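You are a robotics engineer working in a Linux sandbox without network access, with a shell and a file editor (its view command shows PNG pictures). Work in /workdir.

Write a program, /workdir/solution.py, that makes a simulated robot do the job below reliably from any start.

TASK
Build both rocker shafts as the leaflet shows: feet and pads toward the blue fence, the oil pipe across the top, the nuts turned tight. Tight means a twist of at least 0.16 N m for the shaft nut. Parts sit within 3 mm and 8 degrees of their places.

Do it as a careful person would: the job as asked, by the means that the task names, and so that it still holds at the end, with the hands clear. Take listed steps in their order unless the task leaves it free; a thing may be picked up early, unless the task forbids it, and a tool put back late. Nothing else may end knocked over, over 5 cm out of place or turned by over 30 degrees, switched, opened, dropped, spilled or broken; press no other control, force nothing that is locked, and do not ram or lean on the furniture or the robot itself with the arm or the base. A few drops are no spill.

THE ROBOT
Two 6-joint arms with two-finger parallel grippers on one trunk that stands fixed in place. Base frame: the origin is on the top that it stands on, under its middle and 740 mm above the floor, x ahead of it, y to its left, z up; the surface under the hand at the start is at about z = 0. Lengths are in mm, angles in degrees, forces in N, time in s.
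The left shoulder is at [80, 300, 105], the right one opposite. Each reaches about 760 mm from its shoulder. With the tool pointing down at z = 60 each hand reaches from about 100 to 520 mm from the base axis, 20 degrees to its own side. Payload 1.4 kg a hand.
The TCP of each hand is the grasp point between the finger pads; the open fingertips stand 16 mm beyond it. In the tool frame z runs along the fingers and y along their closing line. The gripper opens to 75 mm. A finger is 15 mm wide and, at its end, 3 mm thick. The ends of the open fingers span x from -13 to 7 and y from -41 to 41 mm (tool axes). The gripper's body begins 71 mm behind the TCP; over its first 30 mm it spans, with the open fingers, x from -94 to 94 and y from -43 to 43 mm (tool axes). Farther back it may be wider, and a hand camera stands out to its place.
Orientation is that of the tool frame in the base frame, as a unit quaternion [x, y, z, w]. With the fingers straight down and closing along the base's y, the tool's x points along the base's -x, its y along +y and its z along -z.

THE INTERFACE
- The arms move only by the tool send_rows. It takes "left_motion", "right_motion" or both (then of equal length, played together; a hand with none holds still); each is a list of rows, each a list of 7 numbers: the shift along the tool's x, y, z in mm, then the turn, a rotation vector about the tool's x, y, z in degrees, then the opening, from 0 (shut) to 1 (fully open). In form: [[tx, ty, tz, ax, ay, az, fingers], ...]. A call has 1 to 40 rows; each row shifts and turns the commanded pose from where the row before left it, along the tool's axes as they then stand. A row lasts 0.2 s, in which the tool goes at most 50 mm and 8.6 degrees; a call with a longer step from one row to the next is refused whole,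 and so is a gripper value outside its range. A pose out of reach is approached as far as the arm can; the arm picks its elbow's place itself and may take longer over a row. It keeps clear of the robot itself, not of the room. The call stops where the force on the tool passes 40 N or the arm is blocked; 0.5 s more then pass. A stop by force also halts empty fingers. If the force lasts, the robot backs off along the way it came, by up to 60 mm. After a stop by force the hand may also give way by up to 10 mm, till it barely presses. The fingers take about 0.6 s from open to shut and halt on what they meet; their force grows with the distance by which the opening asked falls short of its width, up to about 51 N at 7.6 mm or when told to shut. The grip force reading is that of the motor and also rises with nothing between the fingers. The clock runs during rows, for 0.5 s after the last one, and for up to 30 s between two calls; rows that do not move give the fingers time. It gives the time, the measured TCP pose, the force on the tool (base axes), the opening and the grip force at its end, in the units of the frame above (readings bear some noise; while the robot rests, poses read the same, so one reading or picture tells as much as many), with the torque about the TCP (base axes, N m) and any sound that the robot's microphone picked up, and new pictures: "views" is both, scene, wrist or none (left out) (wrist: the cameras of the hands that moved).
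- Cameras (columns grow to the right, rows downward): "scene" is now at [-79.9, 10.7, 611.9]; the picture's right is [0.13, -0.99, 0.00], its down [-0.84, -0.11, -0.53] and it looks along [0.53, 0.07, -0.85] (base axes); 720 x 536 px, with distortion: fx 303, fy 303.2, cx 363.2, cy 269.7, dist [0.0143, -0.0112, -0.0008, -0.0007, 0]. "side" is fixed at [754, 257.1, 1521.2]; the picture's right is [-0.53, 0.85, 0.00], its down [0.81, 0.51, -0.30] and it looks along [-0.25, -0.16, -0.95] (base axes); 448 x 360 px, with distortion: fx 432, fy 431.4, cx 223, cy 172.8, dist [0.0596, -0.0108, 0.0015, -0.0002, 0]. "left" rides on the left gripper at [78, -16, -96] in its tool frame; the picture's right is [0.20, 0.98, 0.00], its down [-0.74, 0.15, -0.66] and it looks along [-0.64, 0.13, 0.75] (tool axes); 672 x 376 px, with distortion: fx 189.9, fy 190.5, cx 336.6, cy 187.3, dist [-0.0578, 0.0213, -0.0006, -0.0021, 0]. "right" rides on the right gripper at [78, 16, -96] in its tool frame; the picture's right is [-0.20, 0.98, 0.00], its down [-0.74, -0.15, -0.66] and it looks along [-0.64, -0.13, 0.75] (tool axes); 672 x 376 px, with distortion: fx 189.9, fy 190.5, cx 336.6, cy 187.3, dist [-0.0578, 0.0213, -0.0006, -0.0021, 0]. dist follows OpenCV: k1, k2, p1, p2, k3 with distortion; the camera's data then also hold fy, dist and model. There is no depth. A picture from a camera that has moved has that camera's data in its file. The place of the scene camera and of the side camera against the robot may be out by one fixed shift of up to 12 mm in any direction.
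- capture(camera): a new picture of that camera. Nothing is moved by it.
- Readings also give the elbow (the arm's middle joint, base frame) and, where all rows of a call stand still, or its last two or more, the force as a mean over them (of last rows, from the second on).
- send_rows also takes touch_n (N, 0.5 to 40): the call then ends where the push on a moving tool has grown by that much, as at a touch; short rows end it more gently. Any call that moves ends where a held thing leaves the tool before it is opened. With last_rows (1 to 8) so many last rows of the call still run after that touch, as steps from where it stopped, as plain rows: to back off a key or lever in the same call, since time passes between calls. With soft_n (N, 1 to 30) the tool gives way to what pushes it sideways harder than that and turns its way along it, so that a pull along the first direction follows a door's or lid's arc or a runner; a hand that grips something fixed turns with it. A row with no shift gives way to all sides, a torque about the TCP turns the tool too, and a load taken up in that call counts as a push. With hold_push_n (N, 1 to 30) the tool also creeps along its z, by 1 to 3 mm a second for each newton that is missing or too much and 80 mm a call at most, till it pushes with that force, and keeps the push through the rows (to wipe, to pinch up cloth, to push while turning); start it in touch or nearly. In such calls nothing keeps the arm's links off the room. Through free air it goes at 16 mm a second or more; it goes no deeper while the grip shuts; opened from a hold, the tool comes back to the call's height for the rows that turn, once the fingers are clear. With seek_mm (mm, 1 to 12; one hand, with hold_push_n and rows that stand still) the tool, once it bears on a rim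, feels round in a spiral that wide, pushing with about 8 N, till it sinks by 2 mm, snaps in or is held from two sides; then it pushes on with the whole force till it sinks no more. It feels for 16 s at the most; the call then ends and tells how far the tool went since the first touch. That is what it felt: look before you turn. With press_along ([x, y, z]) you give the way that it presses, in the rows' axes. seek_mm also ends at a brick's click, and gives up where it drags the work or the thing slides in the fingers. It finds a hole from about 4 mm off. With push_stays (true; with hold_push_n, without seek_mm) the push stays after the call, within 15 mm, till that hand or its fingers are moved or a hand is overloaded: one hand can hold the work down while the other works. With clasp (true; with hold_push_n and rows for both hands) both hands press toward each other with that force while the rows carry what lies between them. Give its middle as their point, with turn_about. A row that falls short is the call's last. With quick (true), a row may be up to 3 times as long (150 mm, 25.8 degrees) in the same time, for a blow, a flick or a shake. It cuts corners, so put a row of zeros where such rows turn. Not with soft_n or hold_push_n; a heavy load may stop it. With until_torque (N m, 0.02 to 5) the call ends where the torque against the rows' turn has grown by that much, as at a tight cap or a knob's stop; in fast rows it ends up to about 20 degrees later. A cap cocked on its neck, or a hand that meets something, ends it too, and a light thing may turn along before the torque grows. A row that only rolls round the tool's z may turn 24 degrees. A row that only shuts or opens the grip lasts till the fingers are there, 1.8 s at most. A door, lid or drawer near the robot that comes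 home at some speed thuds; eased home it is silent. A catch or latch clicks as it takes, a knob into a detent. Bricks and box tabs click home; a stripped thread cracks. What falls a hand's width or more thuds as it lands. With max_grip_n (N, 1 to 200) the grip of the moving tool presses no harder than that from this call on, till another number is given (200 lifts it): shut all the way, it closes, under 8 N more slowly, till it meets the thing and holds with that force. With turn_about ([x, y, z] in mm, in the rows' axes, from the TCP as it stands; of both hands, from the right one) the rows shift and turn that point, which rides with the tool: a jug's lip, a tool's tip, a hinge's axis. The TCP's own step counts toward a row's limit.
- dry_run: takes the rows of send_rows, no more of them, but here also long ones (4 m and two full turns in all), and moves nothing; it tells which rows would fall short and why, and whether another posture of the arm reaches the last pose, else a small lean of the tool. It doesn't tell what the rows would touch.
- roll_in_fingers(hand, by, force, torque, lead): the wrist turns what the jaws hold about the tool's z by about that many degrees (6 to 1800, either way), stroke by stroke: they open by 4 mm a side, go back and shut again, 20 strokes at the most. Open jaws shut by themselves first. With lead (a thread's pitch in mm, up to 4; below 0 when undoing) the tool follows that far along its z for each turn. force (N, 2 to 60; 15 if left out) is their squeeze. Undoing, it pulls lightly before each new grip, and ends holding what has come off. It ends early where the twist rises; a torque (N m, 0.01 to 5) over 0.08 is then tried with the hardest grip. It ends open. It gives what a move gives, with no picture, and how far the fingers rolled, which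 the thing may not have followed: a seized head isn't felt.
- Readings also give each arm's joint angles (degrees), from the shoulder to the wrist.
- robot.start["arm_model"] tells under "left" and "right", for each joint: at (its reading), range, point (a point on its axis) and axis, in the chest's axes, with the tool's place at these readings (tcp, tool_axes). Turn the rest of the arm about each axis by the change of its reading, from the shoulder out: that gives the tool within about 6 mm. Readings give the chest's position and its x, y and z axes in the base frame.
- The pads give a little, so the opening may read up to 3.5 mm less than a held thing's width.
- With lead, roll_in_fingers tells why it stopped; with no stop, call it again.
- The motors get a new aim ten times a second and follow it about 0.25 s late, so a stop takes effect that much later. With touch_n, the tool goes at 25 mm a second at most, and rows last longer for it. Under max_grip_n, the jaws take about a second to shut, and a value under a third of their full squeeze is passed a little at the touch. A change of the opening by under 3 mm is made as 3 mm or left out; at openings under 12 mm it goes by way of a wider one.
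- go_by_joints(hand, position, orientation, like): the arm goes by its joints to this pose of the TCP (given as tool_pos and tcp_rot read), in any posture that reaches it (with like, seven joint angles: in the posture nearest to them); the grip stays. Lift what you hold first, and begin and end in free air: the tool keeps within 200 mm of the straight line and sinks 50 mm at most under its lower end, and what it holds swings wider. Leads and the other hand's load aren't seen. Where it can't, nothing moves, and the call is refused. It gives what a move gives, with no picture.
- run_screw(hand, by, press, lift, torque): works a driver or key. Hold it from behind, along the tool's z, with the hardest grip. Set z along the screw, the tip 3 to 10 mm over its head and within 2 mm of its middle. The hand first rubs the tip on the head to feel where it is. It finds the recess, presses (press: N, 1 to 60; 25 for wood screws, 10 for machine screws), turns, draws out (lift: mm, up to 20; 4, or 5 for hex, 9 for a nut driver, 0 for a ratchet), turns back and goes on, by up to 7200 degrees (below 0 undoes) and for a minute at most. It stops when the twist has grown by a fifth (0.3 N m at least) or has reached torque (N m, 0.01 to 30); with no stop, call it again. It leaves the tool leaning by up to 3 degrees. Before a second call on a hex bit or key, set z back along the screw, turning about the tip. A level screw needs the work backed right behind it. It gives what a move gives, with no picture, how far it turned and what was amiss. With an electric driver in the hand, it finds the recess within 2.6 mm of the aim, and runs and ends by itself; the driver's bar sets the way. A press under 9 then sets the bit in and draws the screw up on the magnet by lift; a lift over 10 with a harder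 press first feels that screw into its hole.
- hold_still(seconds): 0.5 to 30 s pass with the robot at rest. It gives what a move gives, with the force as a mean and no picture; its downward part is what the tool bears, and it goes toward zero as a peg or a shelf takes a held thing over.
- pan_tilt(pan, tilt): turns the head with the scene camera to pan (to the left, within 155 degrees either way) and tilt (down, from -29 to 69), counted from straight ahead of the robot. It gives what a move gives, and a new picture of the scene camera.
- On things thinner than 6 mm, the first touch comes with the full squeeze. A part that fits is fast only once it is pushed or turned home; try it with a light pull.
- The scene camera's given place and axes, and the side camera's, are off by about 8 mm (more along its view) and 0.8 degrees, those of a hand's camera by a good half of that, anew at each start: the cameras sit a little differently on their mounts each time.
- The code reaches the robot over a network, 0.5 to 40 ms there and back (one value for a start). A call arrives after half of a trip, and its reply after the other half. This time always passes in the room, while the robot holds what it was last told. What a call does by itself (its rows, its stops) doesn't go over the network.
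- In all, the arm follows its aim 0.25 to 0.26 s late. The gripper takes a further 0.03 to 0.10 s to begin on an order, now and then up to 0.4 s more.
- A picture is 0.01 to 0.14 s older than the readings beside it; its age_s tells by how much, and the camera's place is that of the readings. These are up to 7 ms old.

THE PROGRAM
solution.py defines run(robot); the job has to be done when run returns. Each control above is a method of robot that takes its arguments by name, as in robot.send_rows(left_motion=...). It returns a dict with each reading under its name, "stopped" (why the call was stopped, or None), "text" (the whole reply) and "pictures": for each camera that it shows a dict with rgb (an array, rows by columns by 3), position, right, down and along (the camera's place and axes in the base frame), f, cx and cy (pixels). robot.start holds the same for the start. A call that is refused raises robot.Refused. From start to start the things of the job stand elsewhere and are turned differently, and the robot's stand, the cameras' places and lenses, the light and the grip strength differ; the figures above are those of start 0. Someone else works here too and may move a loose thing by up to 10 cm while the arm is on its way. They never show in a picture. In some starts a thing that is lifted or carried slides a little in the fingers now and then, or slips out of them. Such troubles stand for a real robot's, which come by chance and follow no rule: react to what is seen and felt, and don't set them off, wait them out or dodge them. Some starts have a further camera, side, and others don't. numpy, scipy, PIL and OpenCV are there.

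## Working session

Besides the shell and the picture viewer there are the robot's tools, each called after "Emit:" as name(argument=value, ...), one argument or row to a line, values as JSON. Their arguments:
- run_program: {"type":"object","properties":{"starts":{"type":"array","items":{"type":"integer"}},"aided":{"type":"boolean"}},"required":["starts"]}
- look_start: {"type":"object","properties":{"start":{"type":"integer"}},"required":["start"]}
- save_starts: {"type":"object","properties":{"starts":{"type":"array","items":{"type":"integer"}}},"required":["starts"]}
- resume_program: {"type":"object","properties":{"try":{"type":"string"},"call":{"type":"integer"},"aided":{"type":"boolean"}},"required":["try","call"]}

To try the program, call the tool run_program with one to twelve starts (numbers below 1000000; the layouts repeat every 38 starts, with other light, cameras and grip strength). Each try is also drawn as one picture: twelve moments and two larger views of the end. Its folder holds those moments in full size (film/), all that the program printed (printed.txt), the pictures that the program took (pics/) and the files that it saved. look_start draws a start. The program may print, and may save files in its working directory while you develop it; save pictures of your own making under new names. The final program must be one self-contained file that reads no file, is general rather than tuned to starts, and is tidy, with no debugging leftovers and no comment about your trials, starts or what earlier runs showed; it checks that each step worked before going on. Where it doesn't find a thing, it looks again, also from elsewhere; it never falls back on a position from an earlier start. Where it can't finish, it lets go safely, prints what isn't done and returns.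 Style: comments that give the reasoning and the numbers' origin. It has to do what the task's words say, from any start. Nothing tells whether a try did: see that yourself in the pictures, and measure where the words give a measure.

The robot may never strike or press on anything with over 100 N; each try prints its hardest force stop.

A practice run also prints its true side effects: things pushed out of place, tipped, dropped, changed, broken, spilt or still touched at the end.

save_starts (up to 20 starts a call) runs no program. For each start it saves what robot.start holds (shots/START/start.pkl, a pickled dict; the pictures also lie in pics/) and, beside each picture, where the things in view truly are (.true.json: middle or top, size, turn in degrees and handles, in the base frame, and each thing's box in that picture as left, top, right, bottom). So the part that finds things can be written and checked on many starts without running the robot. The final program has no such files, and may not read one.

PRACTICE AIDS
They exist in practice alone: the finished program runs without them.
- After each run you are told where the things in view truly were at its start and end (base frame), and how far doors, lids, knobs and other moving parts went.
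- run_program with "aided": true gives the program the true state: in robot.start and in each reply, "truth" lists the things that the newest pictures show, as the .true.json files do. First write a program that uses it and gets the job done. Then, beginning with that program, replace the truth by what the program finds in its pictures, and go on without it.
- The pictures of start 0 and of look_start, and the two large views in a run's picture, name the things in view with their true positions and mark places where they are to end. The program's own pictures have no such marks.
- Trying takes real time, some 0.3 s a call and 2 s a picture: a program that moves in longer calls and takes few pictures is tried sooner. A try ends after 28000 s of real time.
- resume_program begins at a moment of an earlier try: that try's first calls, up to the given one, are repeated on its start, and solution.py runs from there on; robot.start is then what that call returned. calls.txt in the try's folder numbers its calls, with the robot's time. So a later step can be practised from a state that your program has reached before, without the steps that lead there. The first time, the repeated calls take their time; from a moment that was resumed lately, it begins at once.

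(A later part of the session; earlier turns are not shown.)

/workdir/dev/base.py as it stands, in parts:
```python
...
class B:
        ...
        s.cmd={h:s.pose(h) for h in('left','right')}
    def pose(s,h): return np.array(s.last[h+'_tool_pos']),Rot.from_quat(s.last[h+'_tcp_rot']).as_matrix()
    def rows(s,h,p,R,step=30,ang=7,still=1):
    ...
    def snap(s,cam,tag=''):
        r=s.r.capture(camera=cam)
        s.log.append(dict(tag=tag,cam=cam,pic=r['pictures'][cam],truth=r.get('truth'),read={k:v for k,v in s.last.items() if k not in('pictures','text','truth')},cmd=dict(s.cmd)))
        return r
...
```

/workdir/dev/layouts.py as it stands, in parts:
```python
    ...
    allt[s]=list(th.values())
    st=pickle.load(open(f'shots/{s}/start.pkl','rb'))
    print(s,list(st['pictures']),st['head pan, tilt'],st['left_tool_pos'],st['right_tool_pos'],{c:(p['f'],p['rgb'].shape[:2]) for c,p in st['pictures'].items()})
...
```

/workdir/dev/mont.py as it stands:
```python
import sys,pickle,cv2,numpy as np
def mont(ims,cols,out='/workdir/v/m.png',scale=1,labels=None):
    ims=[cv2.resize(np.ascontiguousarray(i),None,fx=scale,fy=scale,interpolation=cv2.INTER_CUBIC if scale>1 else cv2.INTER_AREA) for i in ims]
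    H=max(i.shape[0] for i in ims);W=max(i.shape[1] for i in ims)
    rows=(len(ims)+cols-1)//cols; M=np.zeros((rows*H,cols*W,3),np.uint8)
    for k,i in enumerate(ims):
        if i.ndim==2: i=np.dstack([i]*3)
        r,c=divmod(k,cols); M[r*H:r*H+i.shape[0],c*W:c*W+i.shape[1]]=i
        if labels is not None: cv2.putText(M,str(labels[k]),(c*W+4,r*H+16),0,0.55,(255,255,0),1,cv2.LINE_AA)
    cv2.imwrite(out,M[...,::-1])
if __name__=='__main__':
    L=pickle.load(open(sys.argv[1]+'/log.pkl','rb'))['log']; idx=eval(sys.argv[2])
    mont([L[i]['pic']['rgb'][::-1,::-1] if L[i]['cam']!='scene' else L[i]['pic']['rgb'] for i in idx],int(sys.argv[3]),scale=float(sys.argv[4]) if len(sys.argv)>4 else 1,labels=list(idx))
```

View /workdir/v/a.png

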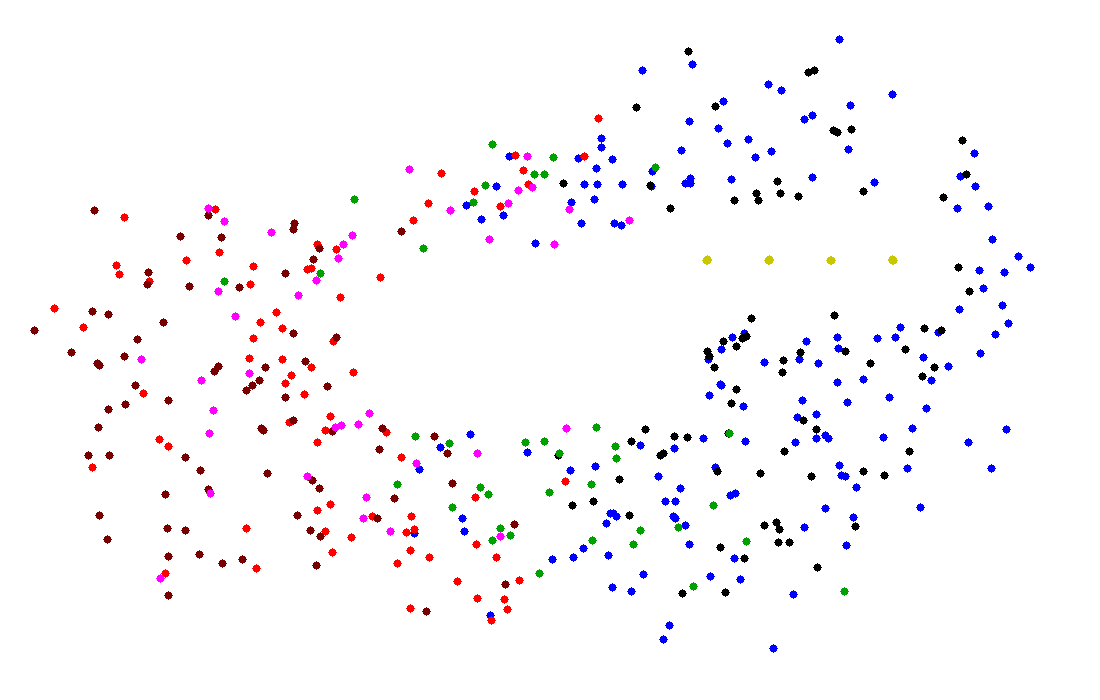

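```bash
cd /workdir
cat > dev/edge.py <<'E'
import numpy as np, cv2
from scipy.spatial.transform import Rotation as Rot
def T(R=None,p=(0,0,0)):
    M=np.eye(4); M[:3,3]=p
    if R is not None: M[:3,:3]=R
    return M
def Tz(x,y,z,yaw): return T(Rot.from_euler('z',yaw,degrees=True).as_matrix(),(x,y,z))
def dT(v): return T(Rot.from_rotvec(v[3:],degrees=True).as_matrix(),v[:3])
def ap(M,X): return X@M[:3,:3].T+M[:3,3]
def camT(p):
    R=np.array([p['right'],p['down'],p['along']]).T; u,_,v=np.linalg.svd(R); return T(u@v,p['position'])
def pix(p,Xc):
    z=np.maximum(Xc[...,2],1e-3);x=Xc[...,0]/z;y=Xc[...,1]/z;r=np.minimum(x*x+y*y,6);k1,k2,p1,p2,k3=p['dist'];g=1+k1*r+k2*r*r+k3*r**3
    return np.stack([p['f']*(x*g+2*p1*x*y+p2*(r+2*x*x))+p['cx'],p['fy']*(y*g+p1*(r+2*y*y)+2*p2*x*y)+p['cy']],-1)
class Model:
    def __init__(s): s.P=[];s.D=[];s.solids=[];s.cyl=[]
    def line(s,a,b,n=None):
        a,b=np.array(a,float),np.array(b,float);L=np.linalg.norm(b-a);n=n or 8
        t=(np.arange(n)+.5)/n; s.P.append(a+t[:,None]*(b-a)); s.D.append(np.tile((b-a)/L,(n,1)))
    def arc(s,c,r,z,a0=0,a1=360,n=24):
        a=np.radians(a0+(np.arange(n)+.5)/n*(a1-a0));s.P.append(np.c_[c[0]+r*np.cos(a),c[1]+r*np.sin(a),np.full(n,z)]);s.D.append(np.c_[-np.sin(a),np.cos(a),0*a])
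    def prism(s,poly,z0,z1):
        q=np.array(poly,float);e=np.roll(q,-1,0)-q;n=np.c_[e[:,1],-e[:,0]];n/=np.linalg.norm(n,axis=1)[:,None]
        s.solids.append(np.vstack([np.c_[n,0*n[:,0],(n*q).sum(1)],[0,0,1,z1],[0,0,-1,-z0]]))
    def box(s,x0,x1,y0,y1,z0,z1,n=(10,6,4),bottom=True):
        q=[(x0,y0),(x1,y0),(x1,y1),(x0,y1)];s.prism(q,z0,z1)
        for i in range(4):
            a,b=q[i],q[(i+1)%4]
            s.line((*a,z1),(*b,z1),n[i%2]);s.line((*a,z0),(*a,z1),n[2])
            if bottom: s.line((*a,z0),(*b,z0),n[i%2])
    def post(s,c,r,z0,z1,n=10,solid=True):
        a=np.radians(np.arange(0,360,22.5))
        if solid: s.prism(np.c_[c[0]+r*np.cos(a),c[1]+r*np.sin(a)],z0,z1)
        if n: s.cyl.append((c,r,z0,z1,n))
    def points(s,eye):
        P,D=list(s.P),list(s.D)
        for c,r,z0,z1,n in s.cyl:
            v=eye[:2]-c;d=np.linalg.norm(v);a=np.arctan2(v[1],v[0]);b=np.arccos(min(1,r/d))
            for t in (a-b,a+b):
                P.append(np.c_[np.full(n,c[0]+r*np.cos(t)),np.full(n,c[1]+r*np.sin(t)),z0+(np.arange(n)+.5)/n*(z1-z0)]);D.append(np.tile([0,0,1.],(n,1)))
        return np.vstack(P),np.vstack(D)
    def hides(s,eye,X,eps=.4):
        h=np.zeros(len(X),bool);d=X-eye
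        for S in s.solids:
            num=S[:,3]-eps-S[:,:3]@eye;den=d@S[:,:3].T
            t=num/np.where(np.abs(den)<1e-9,1e-9,den)
            tin=np.where(den<0,t,-np.inf).max(1);tout=np.where(den>=0,t,np.inf).min(1)
            h|=(tin<tout)&(tin<1)&(tout>0)
        return h
def feat(rgb):
    L=np.log(cv2.GaussianBlur(rgb.astype(np.float32),(0,0),0.6)+25)
    return np.dstack([L.mean(2),2*(L[...,0]-L[...,1]),1.5*(L[...,2]-L[...,1])])
def search(F,uv,nrm,R,k=3):
    s=np.arange(-R-1,R+1.01,.5);tan=np.c_[-nrm[:,1],nrm[:,0]];pr=0
    for o in (-1,0,1):
        m=(uv[:,None]+s[None,:,None]*nrm[:,None]+o*tan[:,None]).astype(np.float32)
        pr=pr+cv2.remap(F,m,None,cv2.INTER_LINEAR,borderMode=cv2.BORDER_REPLICATE)/3
    g=np.linalg.norm(pr[:,2:]-pr[:,:-2],axis=2);s=s[1:-1]
    a,b,c=g[:,:-2],g[:,1:-1],g[:,2:];pk=np.where((b>a)&(b>=c),b,0)
    off=s[1:-1]+.5*np.clip(.5*(a-c)/np.minimum(a-2*b+c,-1e-6),-.5,.5)
    i=np.argsort(-pk,1)[:,:k];return np.take_along_axis(off,i,1),np.take_along_axis(pk,i,1)
def draw(rgb,uv,sc=2,col=(255,0,0),box=None):
    im=cv2.resize((255*(rgb/255.)**.75).astype(np.uint8),None,fx=sc,fy=sc,interpolation=cv2.INTER_CUBIC)
    for u in uv: cv2.circle(im,tuple(int(v) for v in np.clip(((u+.5)*sc-.5)*16,-1e6,1e6)),16,col,-1,cv2.LINE_AA,4)
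    return im
E
cat > dev/fix1.py <<'E'
import sys;sys.path.insert(0,'dev')
from edge import *;from mont import *
def fixture(d):
    m=Model()
    m.box(-d['pw'],d['pw'],d['p0'],d['p1'],0,d['ph'],(20,10,2))
    m.box(-d['fw'],d['fw'],d['f0'],d['f0']+d['ft'],d['ph'],d['fh'],(20,1,12))
    for x in(-65,65):
        m.box(x-d['bw'],x+d['bw'],-d['bw'],d['b1'],d['ph'],d['bh'],(5,5,3))
        m.post((x,0),d['sr'],d['bh']+6,d['sh'],12);m.post((x,0),d['tr'],d['sh']+3,d['th'],4)
        m.arc((x,0),d['tr'],d['th'],n=10);m.arc((x,0),d['sr'],d['sh'],n=12)
    return m
D=dict(pw=128,p0=-45,p1=85,ph=12,fw=120,f0=33,ft=6,fh=142,bw=20,b1=20,bh=30,sr=9.5,sh=140,tr=6,th=168)
if __name__=='__main__':
    L=pickle.load(open('runs/006_start0/log.pkl','rb'))['log']
    m=fixture(D);F=Tz(355,50,0,-90);ims=[]
    for i in (7,11,13,15):
        p=L[i]['pic'];M=np.linalg.inv(camT(p))@F;eye=np.linalg.inv(M)[:3,3];P,_=m.points(eye);P=P[~m.hides(eye,P)]
        ims.append(draw(p['rgb'],pix(p,ap(M,P)),1.5)[::-1,::-1])
    mont(ims,2)
E
python3 dev/fix1.py
```

```text
(no output)
```

View /workdir/v/m.png

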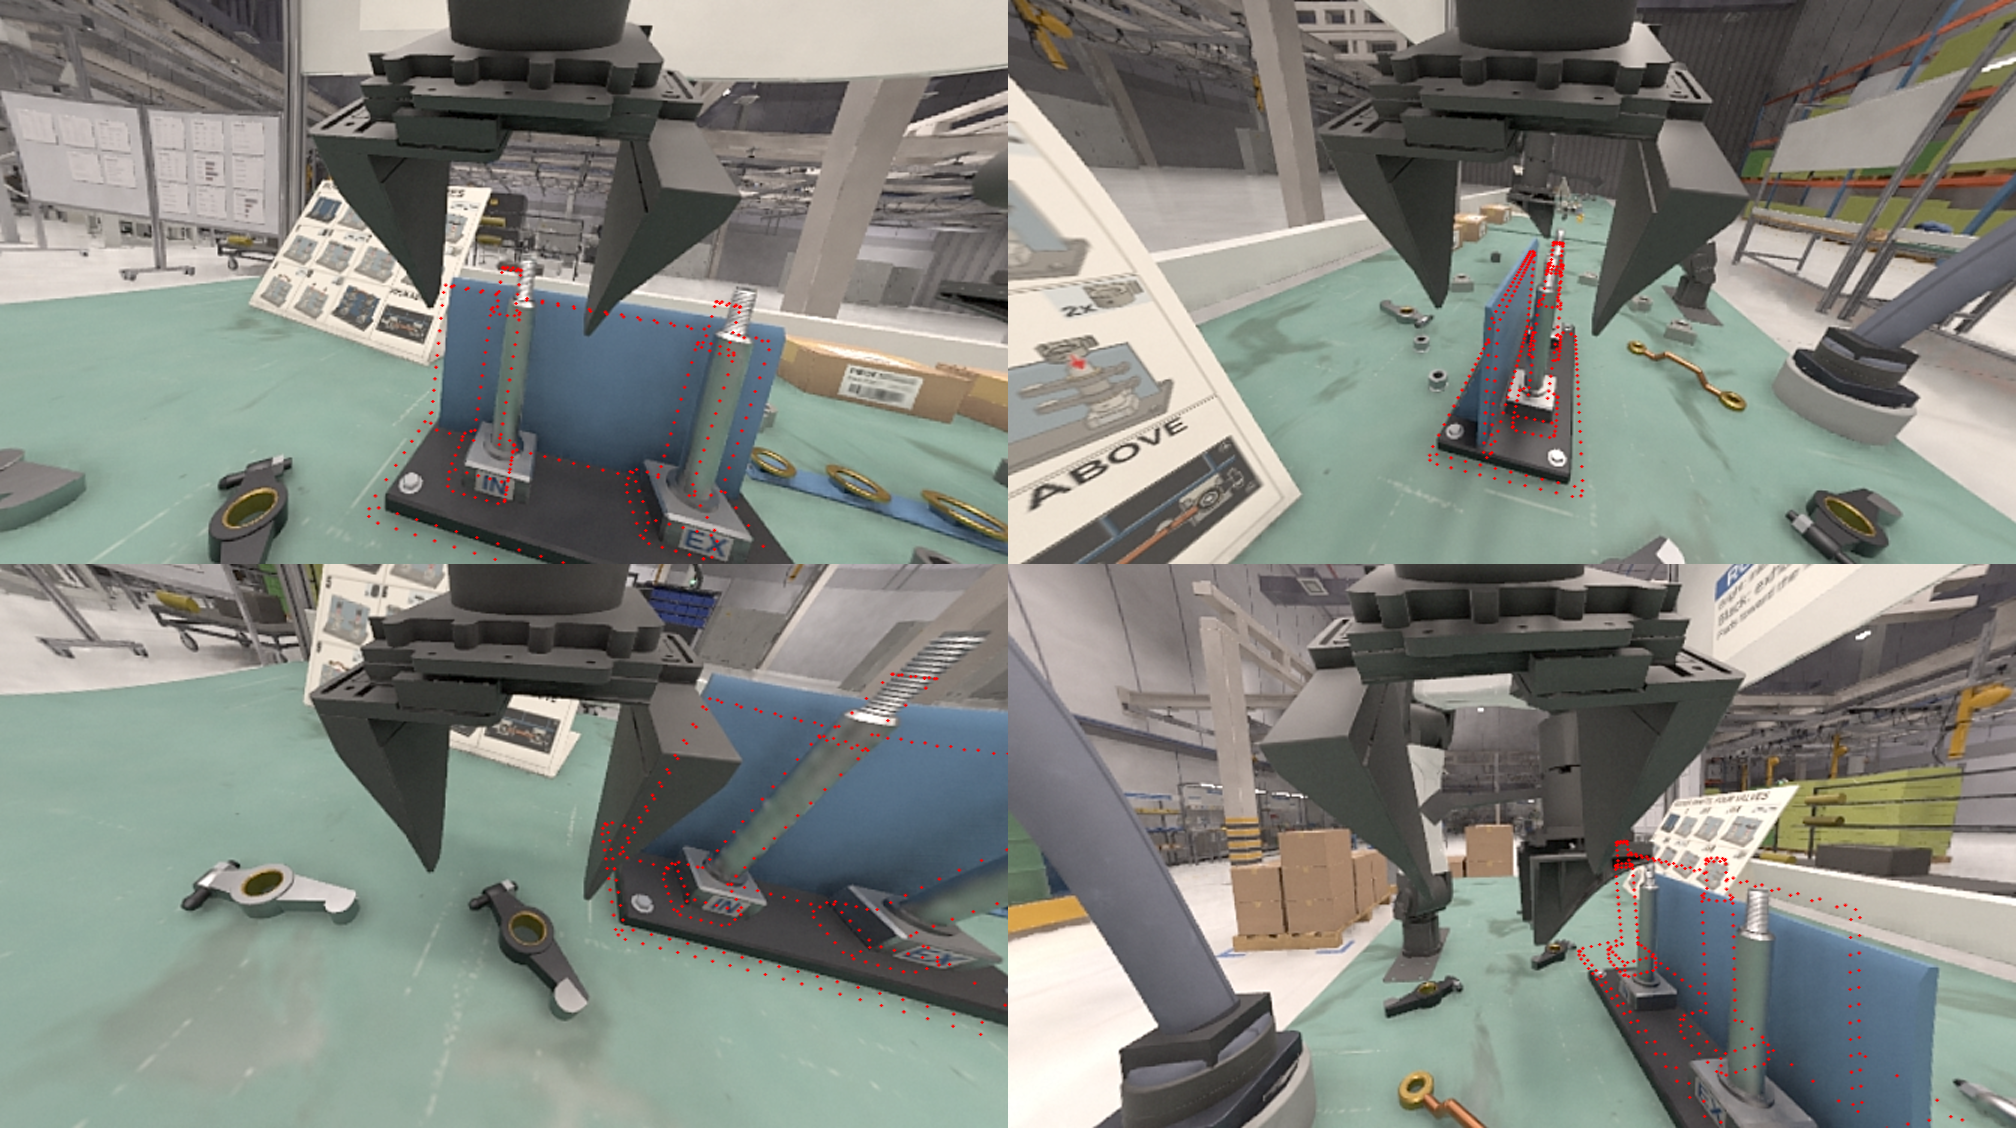

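```bash
cd /workdir; python3 - <<'E'
import sys;sys.path.insert(0,'dev')
from mont import *
L=pickle.load(open('runs/007_start0/log.pkl','rb'))['log']
ims=[]
for i in (27,29,31):
    x0,y0,x1,y1=170,130,480,330;sc=4
    im=L[i]['pic']['rgb'][y0:y1,x0:x1]; im=np.clip(255*(im/150.)**0.7,0,255).astype(np.uint8)
    im=cv2.resize(im,None,fx=3,fy=3,interpolation=cv2.INTER_CUBIC)
    for x in range(180,480,20):
        for y in range(140,330,20): cv2.circle(im,((x-x0)*3+1,(y-y0)*3+1),1,(255,0,0),-1)
        cv2.putText(im,str(x),((x-x0)*3-12,12),0,.4,(255,0,0))
    for y in range(140,330,20): cv2.putText(im,str(y),(0,(y-y0)*3+5),0,.4,(255,0,0))
    ims.append(im);print(L[i]['read']['right_finger_gap'])
L6=pickle.load(open('runs/006_start0/log.pkl','rb'))['log']
im=L6[14]['pic']['rgb'][::-1,::-1][190:376,300:500];ims.append(cv2.resize(np.clip(255*(im/150.)**0.7,0,255).astype(np.uint8),None,fx=3.2,fy=3.2,interpolation=cv2.INTER_CUBIC))
mont(ims,2)
from edge import *
from scipy.spatial.transform import Rotation as Rot
for l in (L[0],L[27]):
    h=l['cam'];M=np.linalg.inv(T(Rot.from_quat(l['read'][h+'_tcp_rot']).as_matrix(),l['read'][h+'_tool_pos']))@camT(l['pic']);print(h,M.round(4))
E
```

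```text
74.9
36.9
0.0
left [[ 2.02600e-01 -7.38600e-01 -6.43000e-01  7.77533e+01]
 [ 9.79300e-01  1.52300e-01  1.33500e-01 -1.62627e+01]
 [-7.00000e-04 -6.56700e-01  7.54100e-01 -9.71897e+01]
 [ 0.00000e+00  0.00000e+00  0.00000e+00  1.00000e+00]]
right [[-2.02600e-01 -7.39100e-01 -6.42400e-01  7.81168e+01]
 [ 9.79300e-01 -1.53100e-01 -1.32600e-01  1.63440e+01]
 [-4.00000e-04 -6.55900e-01  7.54800e-01 -9.66537e+01]
 [ 0.00000e+00  0.00000e+00  0.00000e+00  1.00000e+00]]
```

View /workdir/v/m.png

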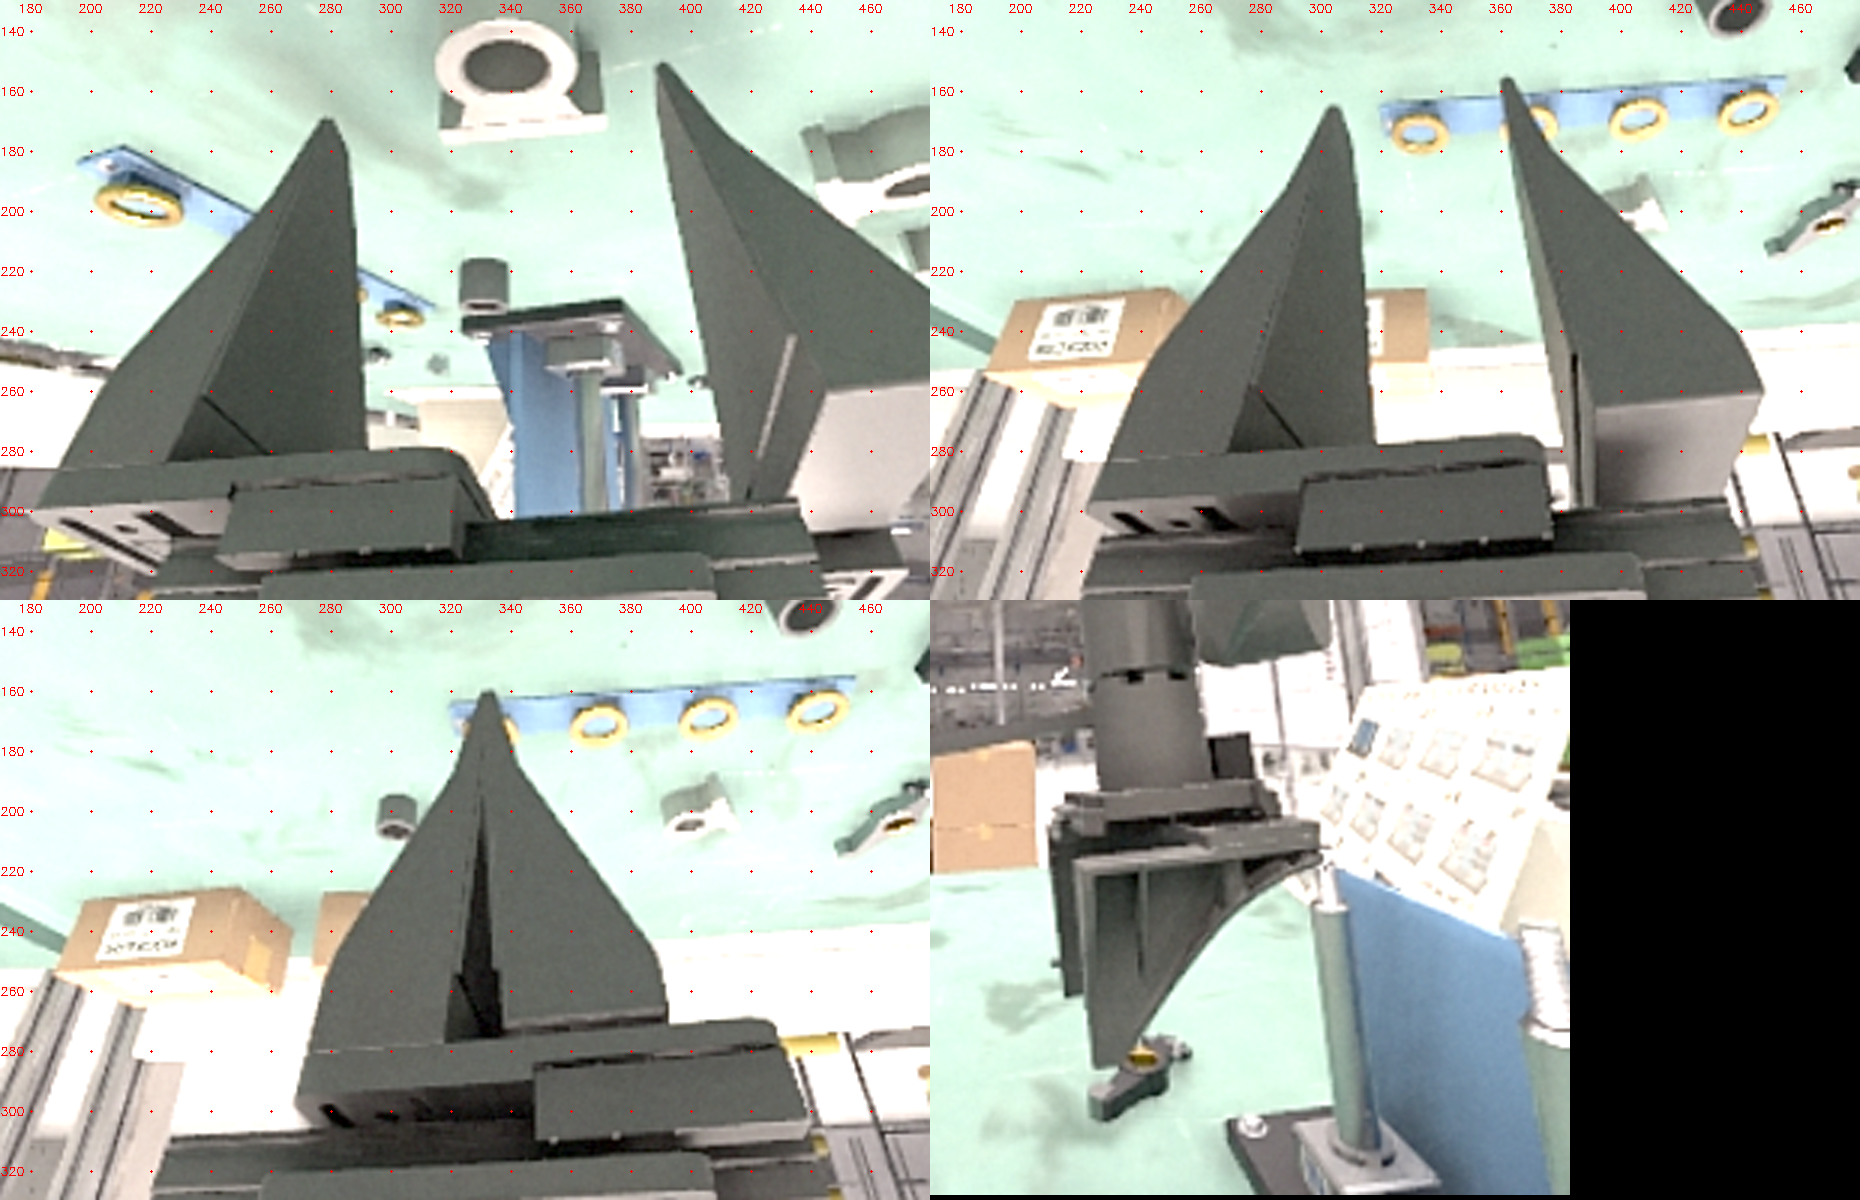

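```bash
cd /workdir; cat > dev/fing1.py <<'E'
import sys;sys.path.insert(0,'dev')
from edge import *;from mont import *
from scipy.optimize import least_squares
def nominal(h):
    s=-1 if h=='left' else 1
    R=np.array([[-.2026*s,-.7388,-.6427],[.9793,-.1527*s,-.133*s],[0,-.6563,.7545]]);u,_,v=np.linalg.svd(R);return T(u@v,(78,16.3*s,-96.9))
Z=np.array([16,8,0,-10,-25,-40.])
def fingers(w,gap):
    xf,t,xb=w[:2],w[2:8],w[8:14];m=Model()
    for s in(-1,1):
        O=np.c_[xf[0]+xf[1]*(16-Z)/56,s*(gap/2+t),Z];I=np.c_[xb,s*(gap/2+w[14]*(16-Z)/56),Z]
        for i in range(5):
            m.line(O[i],O[i+1],4)
            if i>0: m.line(I[i],I[i+1],4)
        m.line((xf[0],s*gap/2,16),O[0],3)
    return m
w0=np.array([5,0, 2.2,3.8,5.5,9.5,16,22, -2,-7,-12,-19,-30,-45, 2])
if __name__=='__main__':
    obs=[]
    L=pickle.load(open('runs/007_start0/log.pkl','rb'))['log'];L6=pickle.load(open('runs/006_start0/log.pkl','rb'))['log']
    for i in (27,28,29):obs.append(('right',0,L[i]['pic'],L[i]['read']['right_finger_gap']))
    for s in range(38):
        st=pickle.load(open(f'shots/{s}/start.pkl','rb'))
        for h in('left','right'):obs.append((h,s,st['pictures'][h],st[h+'_finger_gap']))
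    keys=sorted(set((o[0],o[1]) for o in obs));C={k:np.zeros(6) for k in keys};w=w0.copy()
    Fs=[feat(o[2]['rgb']) for o in obs]
    def pr(o,w,c):
        P,D=fingers(w,o[3]).points(None);M=np.linalg.inv(nominal(o[0])@dT(c));uv=pix(o[2],ap(M,P));d=pix(o[2],ap(M,P+.1*D))-uv;d/=np.linalg.norm(d,axis=1)[:,None];return uv,np.c_[-d[:,1],d[:,0]]
    sig=np.array([3,3,3,.4,.4,.4])
    for it,(R,sg) in enumerate([(14,8),(14,6),(12,4),(8,3),(8,2),(5,1.5),(4,1),(3,.7),(3,.5),(3,.4),(3,.4)]):
        n=15+6*len(keys);H=np.zeros((n,n));g=np.zeros(n);rs=[]
        for o,F in zip(obs,Fs):
            k=(o[0],o[1]);uv,nr=pr(o,w,C[k]);off,pk=search(F,uv,nr,R)
            W=np.minimum(pk,.4)**2*np.exp(-.5*(off/sg/1.5)**2);sw=W.sum(1);r=(W*off).sum(1)/(sw+1e-9);wt=sw/(sw+.02)/sg**2
            J=np.array([((pr(o,w+.01*e[:15],C[k]+.01*e[15:])[0]-uv)*nr).sum(1)/.01 for e in np.eye(21)]).T
            if it<4: J[:,:15]=0
            ix=np.r_[0:15,15+6*keys.index(k)+np.arange(6)];H[np.ix_(ix,ix)]+=J.T@(J*wt[:,None]);g[ix]+=J.T@(wt*r);rs.append(np.median(abs(r)))
        x=np.r_[w-w0,np.concatenate([C[k] for k in keys])];pi=1/np.r_[np.full(15,5.),np.tile(sig,len(keys))]**2
        d=np.linalg.solve(H+np.diag(pi),g-pi*x);w+=d[:15]
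        for i,k in enumerate(keys):C[k]+=d[15+6*i:21+6*i]
    print(np.round(w,2).tolist(),np.round(np.sort(rs)[[0,40,-5,-2,-1]],2));A=np.array(list(C.values()));print(A.mean(0).round(2),A.std(0).round(2),abs(A).max(0).round(1));print(C[('left',0)].round(2),C[('right',0)].round(2))
    pickle.dump((w,C),open('dev/fing.pkl','wb'))
    mont([draw(obs[i][2]['rgb'],pr(obs[i],w,C[obs[i][:2]])[0],3)[390:850,600:1440] for i in (2,3,np.argmax(rs),20)],2)
E
python3 dev/fing1.py
```

```text
[5.66, 0.26, 3.0, 4.44, 5.88, 7.52, 13.53, 19.78, -2.0, -12.19, -20.21, -28.7, -41.73, -54.52, 2.86] [0.05 0.09 0.16 0.19 0.21]
[ 0.56 -0.34  0.13  0.01  0.14  0.06] [2.75 2.4  5.93 0.27 0.22 0.25] [ 8.5  5.6 13.4  0.7  0.7  0.7]
[ 1.42  1.01 -5.68 -0.01  0.52  0.08] [ 1.38  0.63  3.41  0.11  0.27 -0.51]
```

View /workdir/v/m.png

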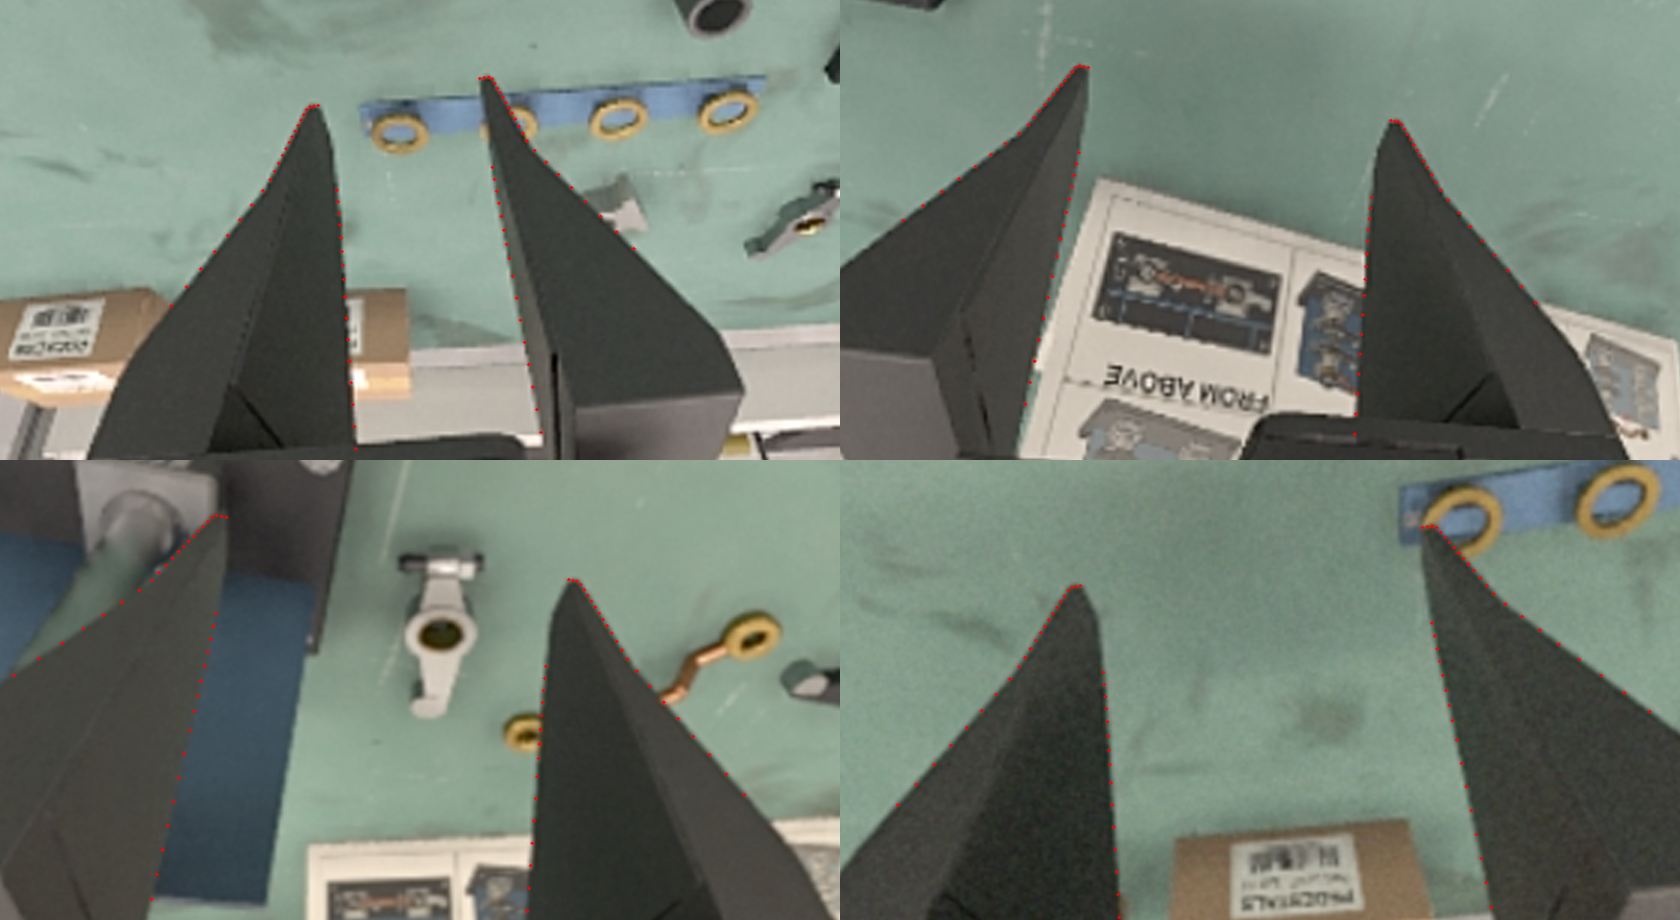

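```bash
cd /workdir
cat >> dev/fing1.py <<'E'
def fmask(p,CT,gap,w=np.array([5.66,0.26,3.0,4.44,5.88,7.52,13.53,19.78,-2.0,-12.19,-20.21,-28.7,-41.73,-54.52,2.86])):
    M=np.linalg.inv(CT);m=np.zeros(p['rgb'].shape[:2],np.uint8);xf,t,xb=w[:2],w[2:8],w[8:14]
    for s in(-1,1):
        O=np.c_[xf[0]+0*Z,s*(gap/2+t),Z];I=np.c_[xb,s*(gap/2+w[14]*(16-Z)/56),Z]
        Q=np.vstack([[[6,s*(gap/2+28),-75],[6,s*(gap/2+28),-52]],O[::-1],[[6,s*gap/2,16]],I,[[-90,s*gap/2,-68],[0,s*gap/2,-75]]])
        cv2.fillPoly(m,[np.round(pix(p,ap(M,Q))).astype(np.int32)],1)
    Q=np.array([[x,y,z] for x in(-94,8) for y in(-66,66) for z in(-66,-125)])
    cv2.fillConvexPoly(m,cv2.convexHull(np.round(pix(p,ap(M,Q))).astype(np.int32)),1)
    m[:2]=m[-2:]=1;m[:,:2]=m[:,-2:]=1
    return cv2.dilate(m,np.ones((5,5),np.uint8))>0
def toolT(l,h=None):
    h=h or l['cam'];return T(Rot.from_quat(l['read'][h+'_tcp_rot']).as_matrix(),l['read'][h+'_tool_pos'])
def free(mask,uv):
    u=np.round(uv).astype(int);ok=(u[...,0]>=0)&(u[...,0]<mask.shape[1])&(u[...,1]>=0)&(u[...,1]<mask.shape[0])
    return ok&~mask[np.clip(u[...,1],0,mask.shape[0]-1),np.clip(u[...,0],0,mask.shape[1]-1)]
def omaps(F,blur):
    gx=cv2.Sobel(F,-1,1,0,scale=1/8);gy=cv2.Sobel(F,-1,0,1,scale=1/8);out=[]
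    xx,yy,xy=(gx*gx).sum(2),(gy*gy).sum(2),(gx*gy).sum(2);e=xx+yy
    c,s=(xx-yy)/(e+.03**2),2*xy/(e+.03**2)
    return cv2.GaussianBlur(np.dstack([c,s]),(0,0),blur)
E
cat > dev/fix2.py <<'E'
import sys;sys.path.insert(0,'dev')
from fing1 import *;from fix1 import fixture,D
w,C=pickle.load(open('dev/fing.pkl','rb'))
L=pickle.load(open('runs/006_start0/log.pkl','rb'))['log'];L=[L[i] for i in (0,1,2,3,4,5,6,7,8,9,10,11,12,13,15,17,20)]
names=list(D);d=np.array([D[k] for k in names],float);d0=d.copy();FX=Tz(355,50,0,-90)
for l in L:
    h=l['cam'];l['CT']=nominal(h)@dT(C[(h,0)]);l['mask']=fmask(l['pic'],l['CT'],l['read'][h+'_finger_gap']);l['F']=feat(l['pic']['rgb']);l['C0']=toolT(l)@l['CT'];l['c']=np.zeros(6)
def pr(l,m,c,vis=False):
    M=np.linalg.inv(l['C0']@dT(c))@FX;eye=np.linalg.inv(M)[:3,3];P,Dd=m.points(eye);uv=pix(l['pic'],ap(M,P))
    if not vis:return uv
    t=pix(l['pic'],ap(M,P+.1*Dd))-uv;n=np.linalg.norm(t,axis=1);t/=n[:,None]+1e-12
    return uv,np.c_[-t[:,1],t[:,0]],~m.hides(eye,P)&free(l['mask'],uv)&(ap(M,P)[:,2]>15)
m=fixture(D)
rng=np.random.default_rng(0)
for l in L:
    uv,nr,ok=pr(l,m,l['c'],True);M=np.linalg.inv(l['C0'])@FX;P,_=m.points(np.linalg.inv(M)[:3,3]);Xc=ap(M,P[ok]);n2=np.c_[nr[ok,0]**2-nr[ok,1]**2,2*nr[ok,0]*nr[ok,1]]
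    mu=np.zeros(6);sd=np.array([6,6,6,3,3,3.]);
    for bl,N,k in ((4,6000,1),(3,3000,.5),(2,2000,.25),(1.5,1500,.12)):
        O=omaps(l['F'],bl);S=mu+rng.normal(size=(N,6))*sd*k;S[0]=mu
        X=np.einsum('npi,nij->npj',Xc[None]-S[:,None,:3],Rot.from_rotvec(S[:,3:],degrees=True).as_matrix())
        sc=(cv2.remap(O,pix(l['pic'],X).astype(np.float32),None,cv2.INTER_LINEAR)*n2).sum(2).mean(1);mu=S[sc.argmax()]
    l['c']=mu
sig=np.array([8,8,8,4,4,4.]);nd=len(d)
for it,(R,sg) in enumerate([(8,3),(8,3),(8,2.5),(6,2),(6,2),(6,1.5),(5,1.5),(5,1.2),(4,1),(4,1),(3,.7),(3,.7),(3,.5),(3,.5),(3,.5)]):
    n=nd+6*len(L);H=np.zeros((n,n));g=np.zeros(n);rs=[];m=fixture(dict(zip(names,d)));ms=[fixture(dict(zip(names,d+.01*e))) for e in np.eye(nd)]
    for i,l in enumerate(L):
        uv,nr,ok=pr(l,m,l['c'],True);off,pk=search(l['F'],uv,nr,R)
        W=np.minimum(pk,.3)**2*np.exp(-.5*(off/sg/1.5)**2);sw=W.sum(1);r=(W*off).sum(1)/(sw+1e-9);wt=ok*sw/(sw+.01)/sg**2
        J=np.array([((pr(l,mm,l['c'])-uv)*nr).sum(1)/.01 for mm in ms]+[((pr(l,m,l['c']+.01*e)-uv)*nr).sum(1)/.01 for e in np.eye(6)]).T;J[~ok]=0
        ix=np.r_[0:nd,nd+6*i+np.arange(6)];H[np.ix_(ix,ix)]+=J.T@(J*wt[:,None]);g[ix]+=J.T@(wt*r);rs.append(np.mean(wt[ok])*sg**2)
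    x=np.r_[d-d0,np.concatenate([l['c'] for l in L])];pi=1/np.r_[np.full(nd,5.),np.tile(sig,len(L))]**2
    dd=np.linalg.solve(H+np.diag(pi),g-pi*x);d+=dd[:nd]
    for i,l in enumerate(L):l['c']=l['c']+dd[nd+6*i:nd+6*i+6]
print(dict(zip(names,d.round(2).tolist())));print(np.round(rs,2))
for l in L:
    Tt=l['C0']@dT(l['c'])@np.linalg.inv(l['CT']);T0=toolT(l);print(l['cam'][0],(Tt[:3,3]-T0[:3,3]).round(1),Rot.from_matrix(T0[:3,:3].T@Tt[:3,:3]).as_rotvec(degrees=True).round(1))
ims=[]
for i in (5,7,11,13):
    uv,nr,ok=pr(L[i],m,L[i]['c'],True);ims.append(draw(L[i]['pic']['rgb'],uv[ok],2.2)[::-1,::-1][50:,500:])
mont(ims,2)
E
python3 dev/fix2.py
```

```text
{'pw': 129.08, 'p0': -41.77, 'p1': 76.8, 'ph': 9.63, 'fw': 123.11, 'f0': 35.39, 'ft': 0.02, 'fh': 148.31, 'bw': 19.26, 'b1': 26.42, 'bh': 30.77, 'sr': 9.08, 'sh': 143.91, 'tr': 4.42, 'th': 171.95}
[0.49 0.48 0.47 0.55 0.56 0.48 0.51 0.51 0.56 0.58 0.54 0.57 0.55 0.5
 0.47 0.49 0.51]
l [ 2.7  7.7 -8.5] [ 0.  -0.8  0.4]
l [-0.9 10.  -5.2] [ 0.1 -1.2  0.8]
l [-9.7  9.  -0.9] [ 0.8 -1.6  1.6]
l [ 0.2 -2.9 -4.3] [-3.  -0.8 -0.3]
l [ 1.  -2.3 -3.5] [-2.6 -0.4 -0.4]
l [ 3.9  4.6 -6.2] [-0.1 -0.5  0.6]
l [ 2.2  2.8 -5.1] [-1.4 -0.5 -0.3]
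l [ 2.9  4.2 -4.8] [-0.8 -0.6  0.2]
l [-1.2 -4.1 -6.4] [-0.9  2.5 -1.7]
l [-7.4 -4.9 -9.2] [-0.3  1.6 -1.4]
l [-9.4 -4.4 -5.1] [-0.9  1.9 -2.3]
l [-11.   -3.5  -6.2] [-0.9  1.8 -1.9]
l [-10.7  -1.9  -6.5] [-1.   2.1 -2. ]
l [-0.9 -1.  -2.6] [-1.7  2.2 -1.2]
r [-14.3   1.2  -2.2] [ 3.3 -1.6 -8.3]
r [-11.4  -0.1  -4.7] [ 3.2 -1.7 -9.2]
l [ 4.5  4.5 -5.4] [-0.4  1.9 -1.1]
```

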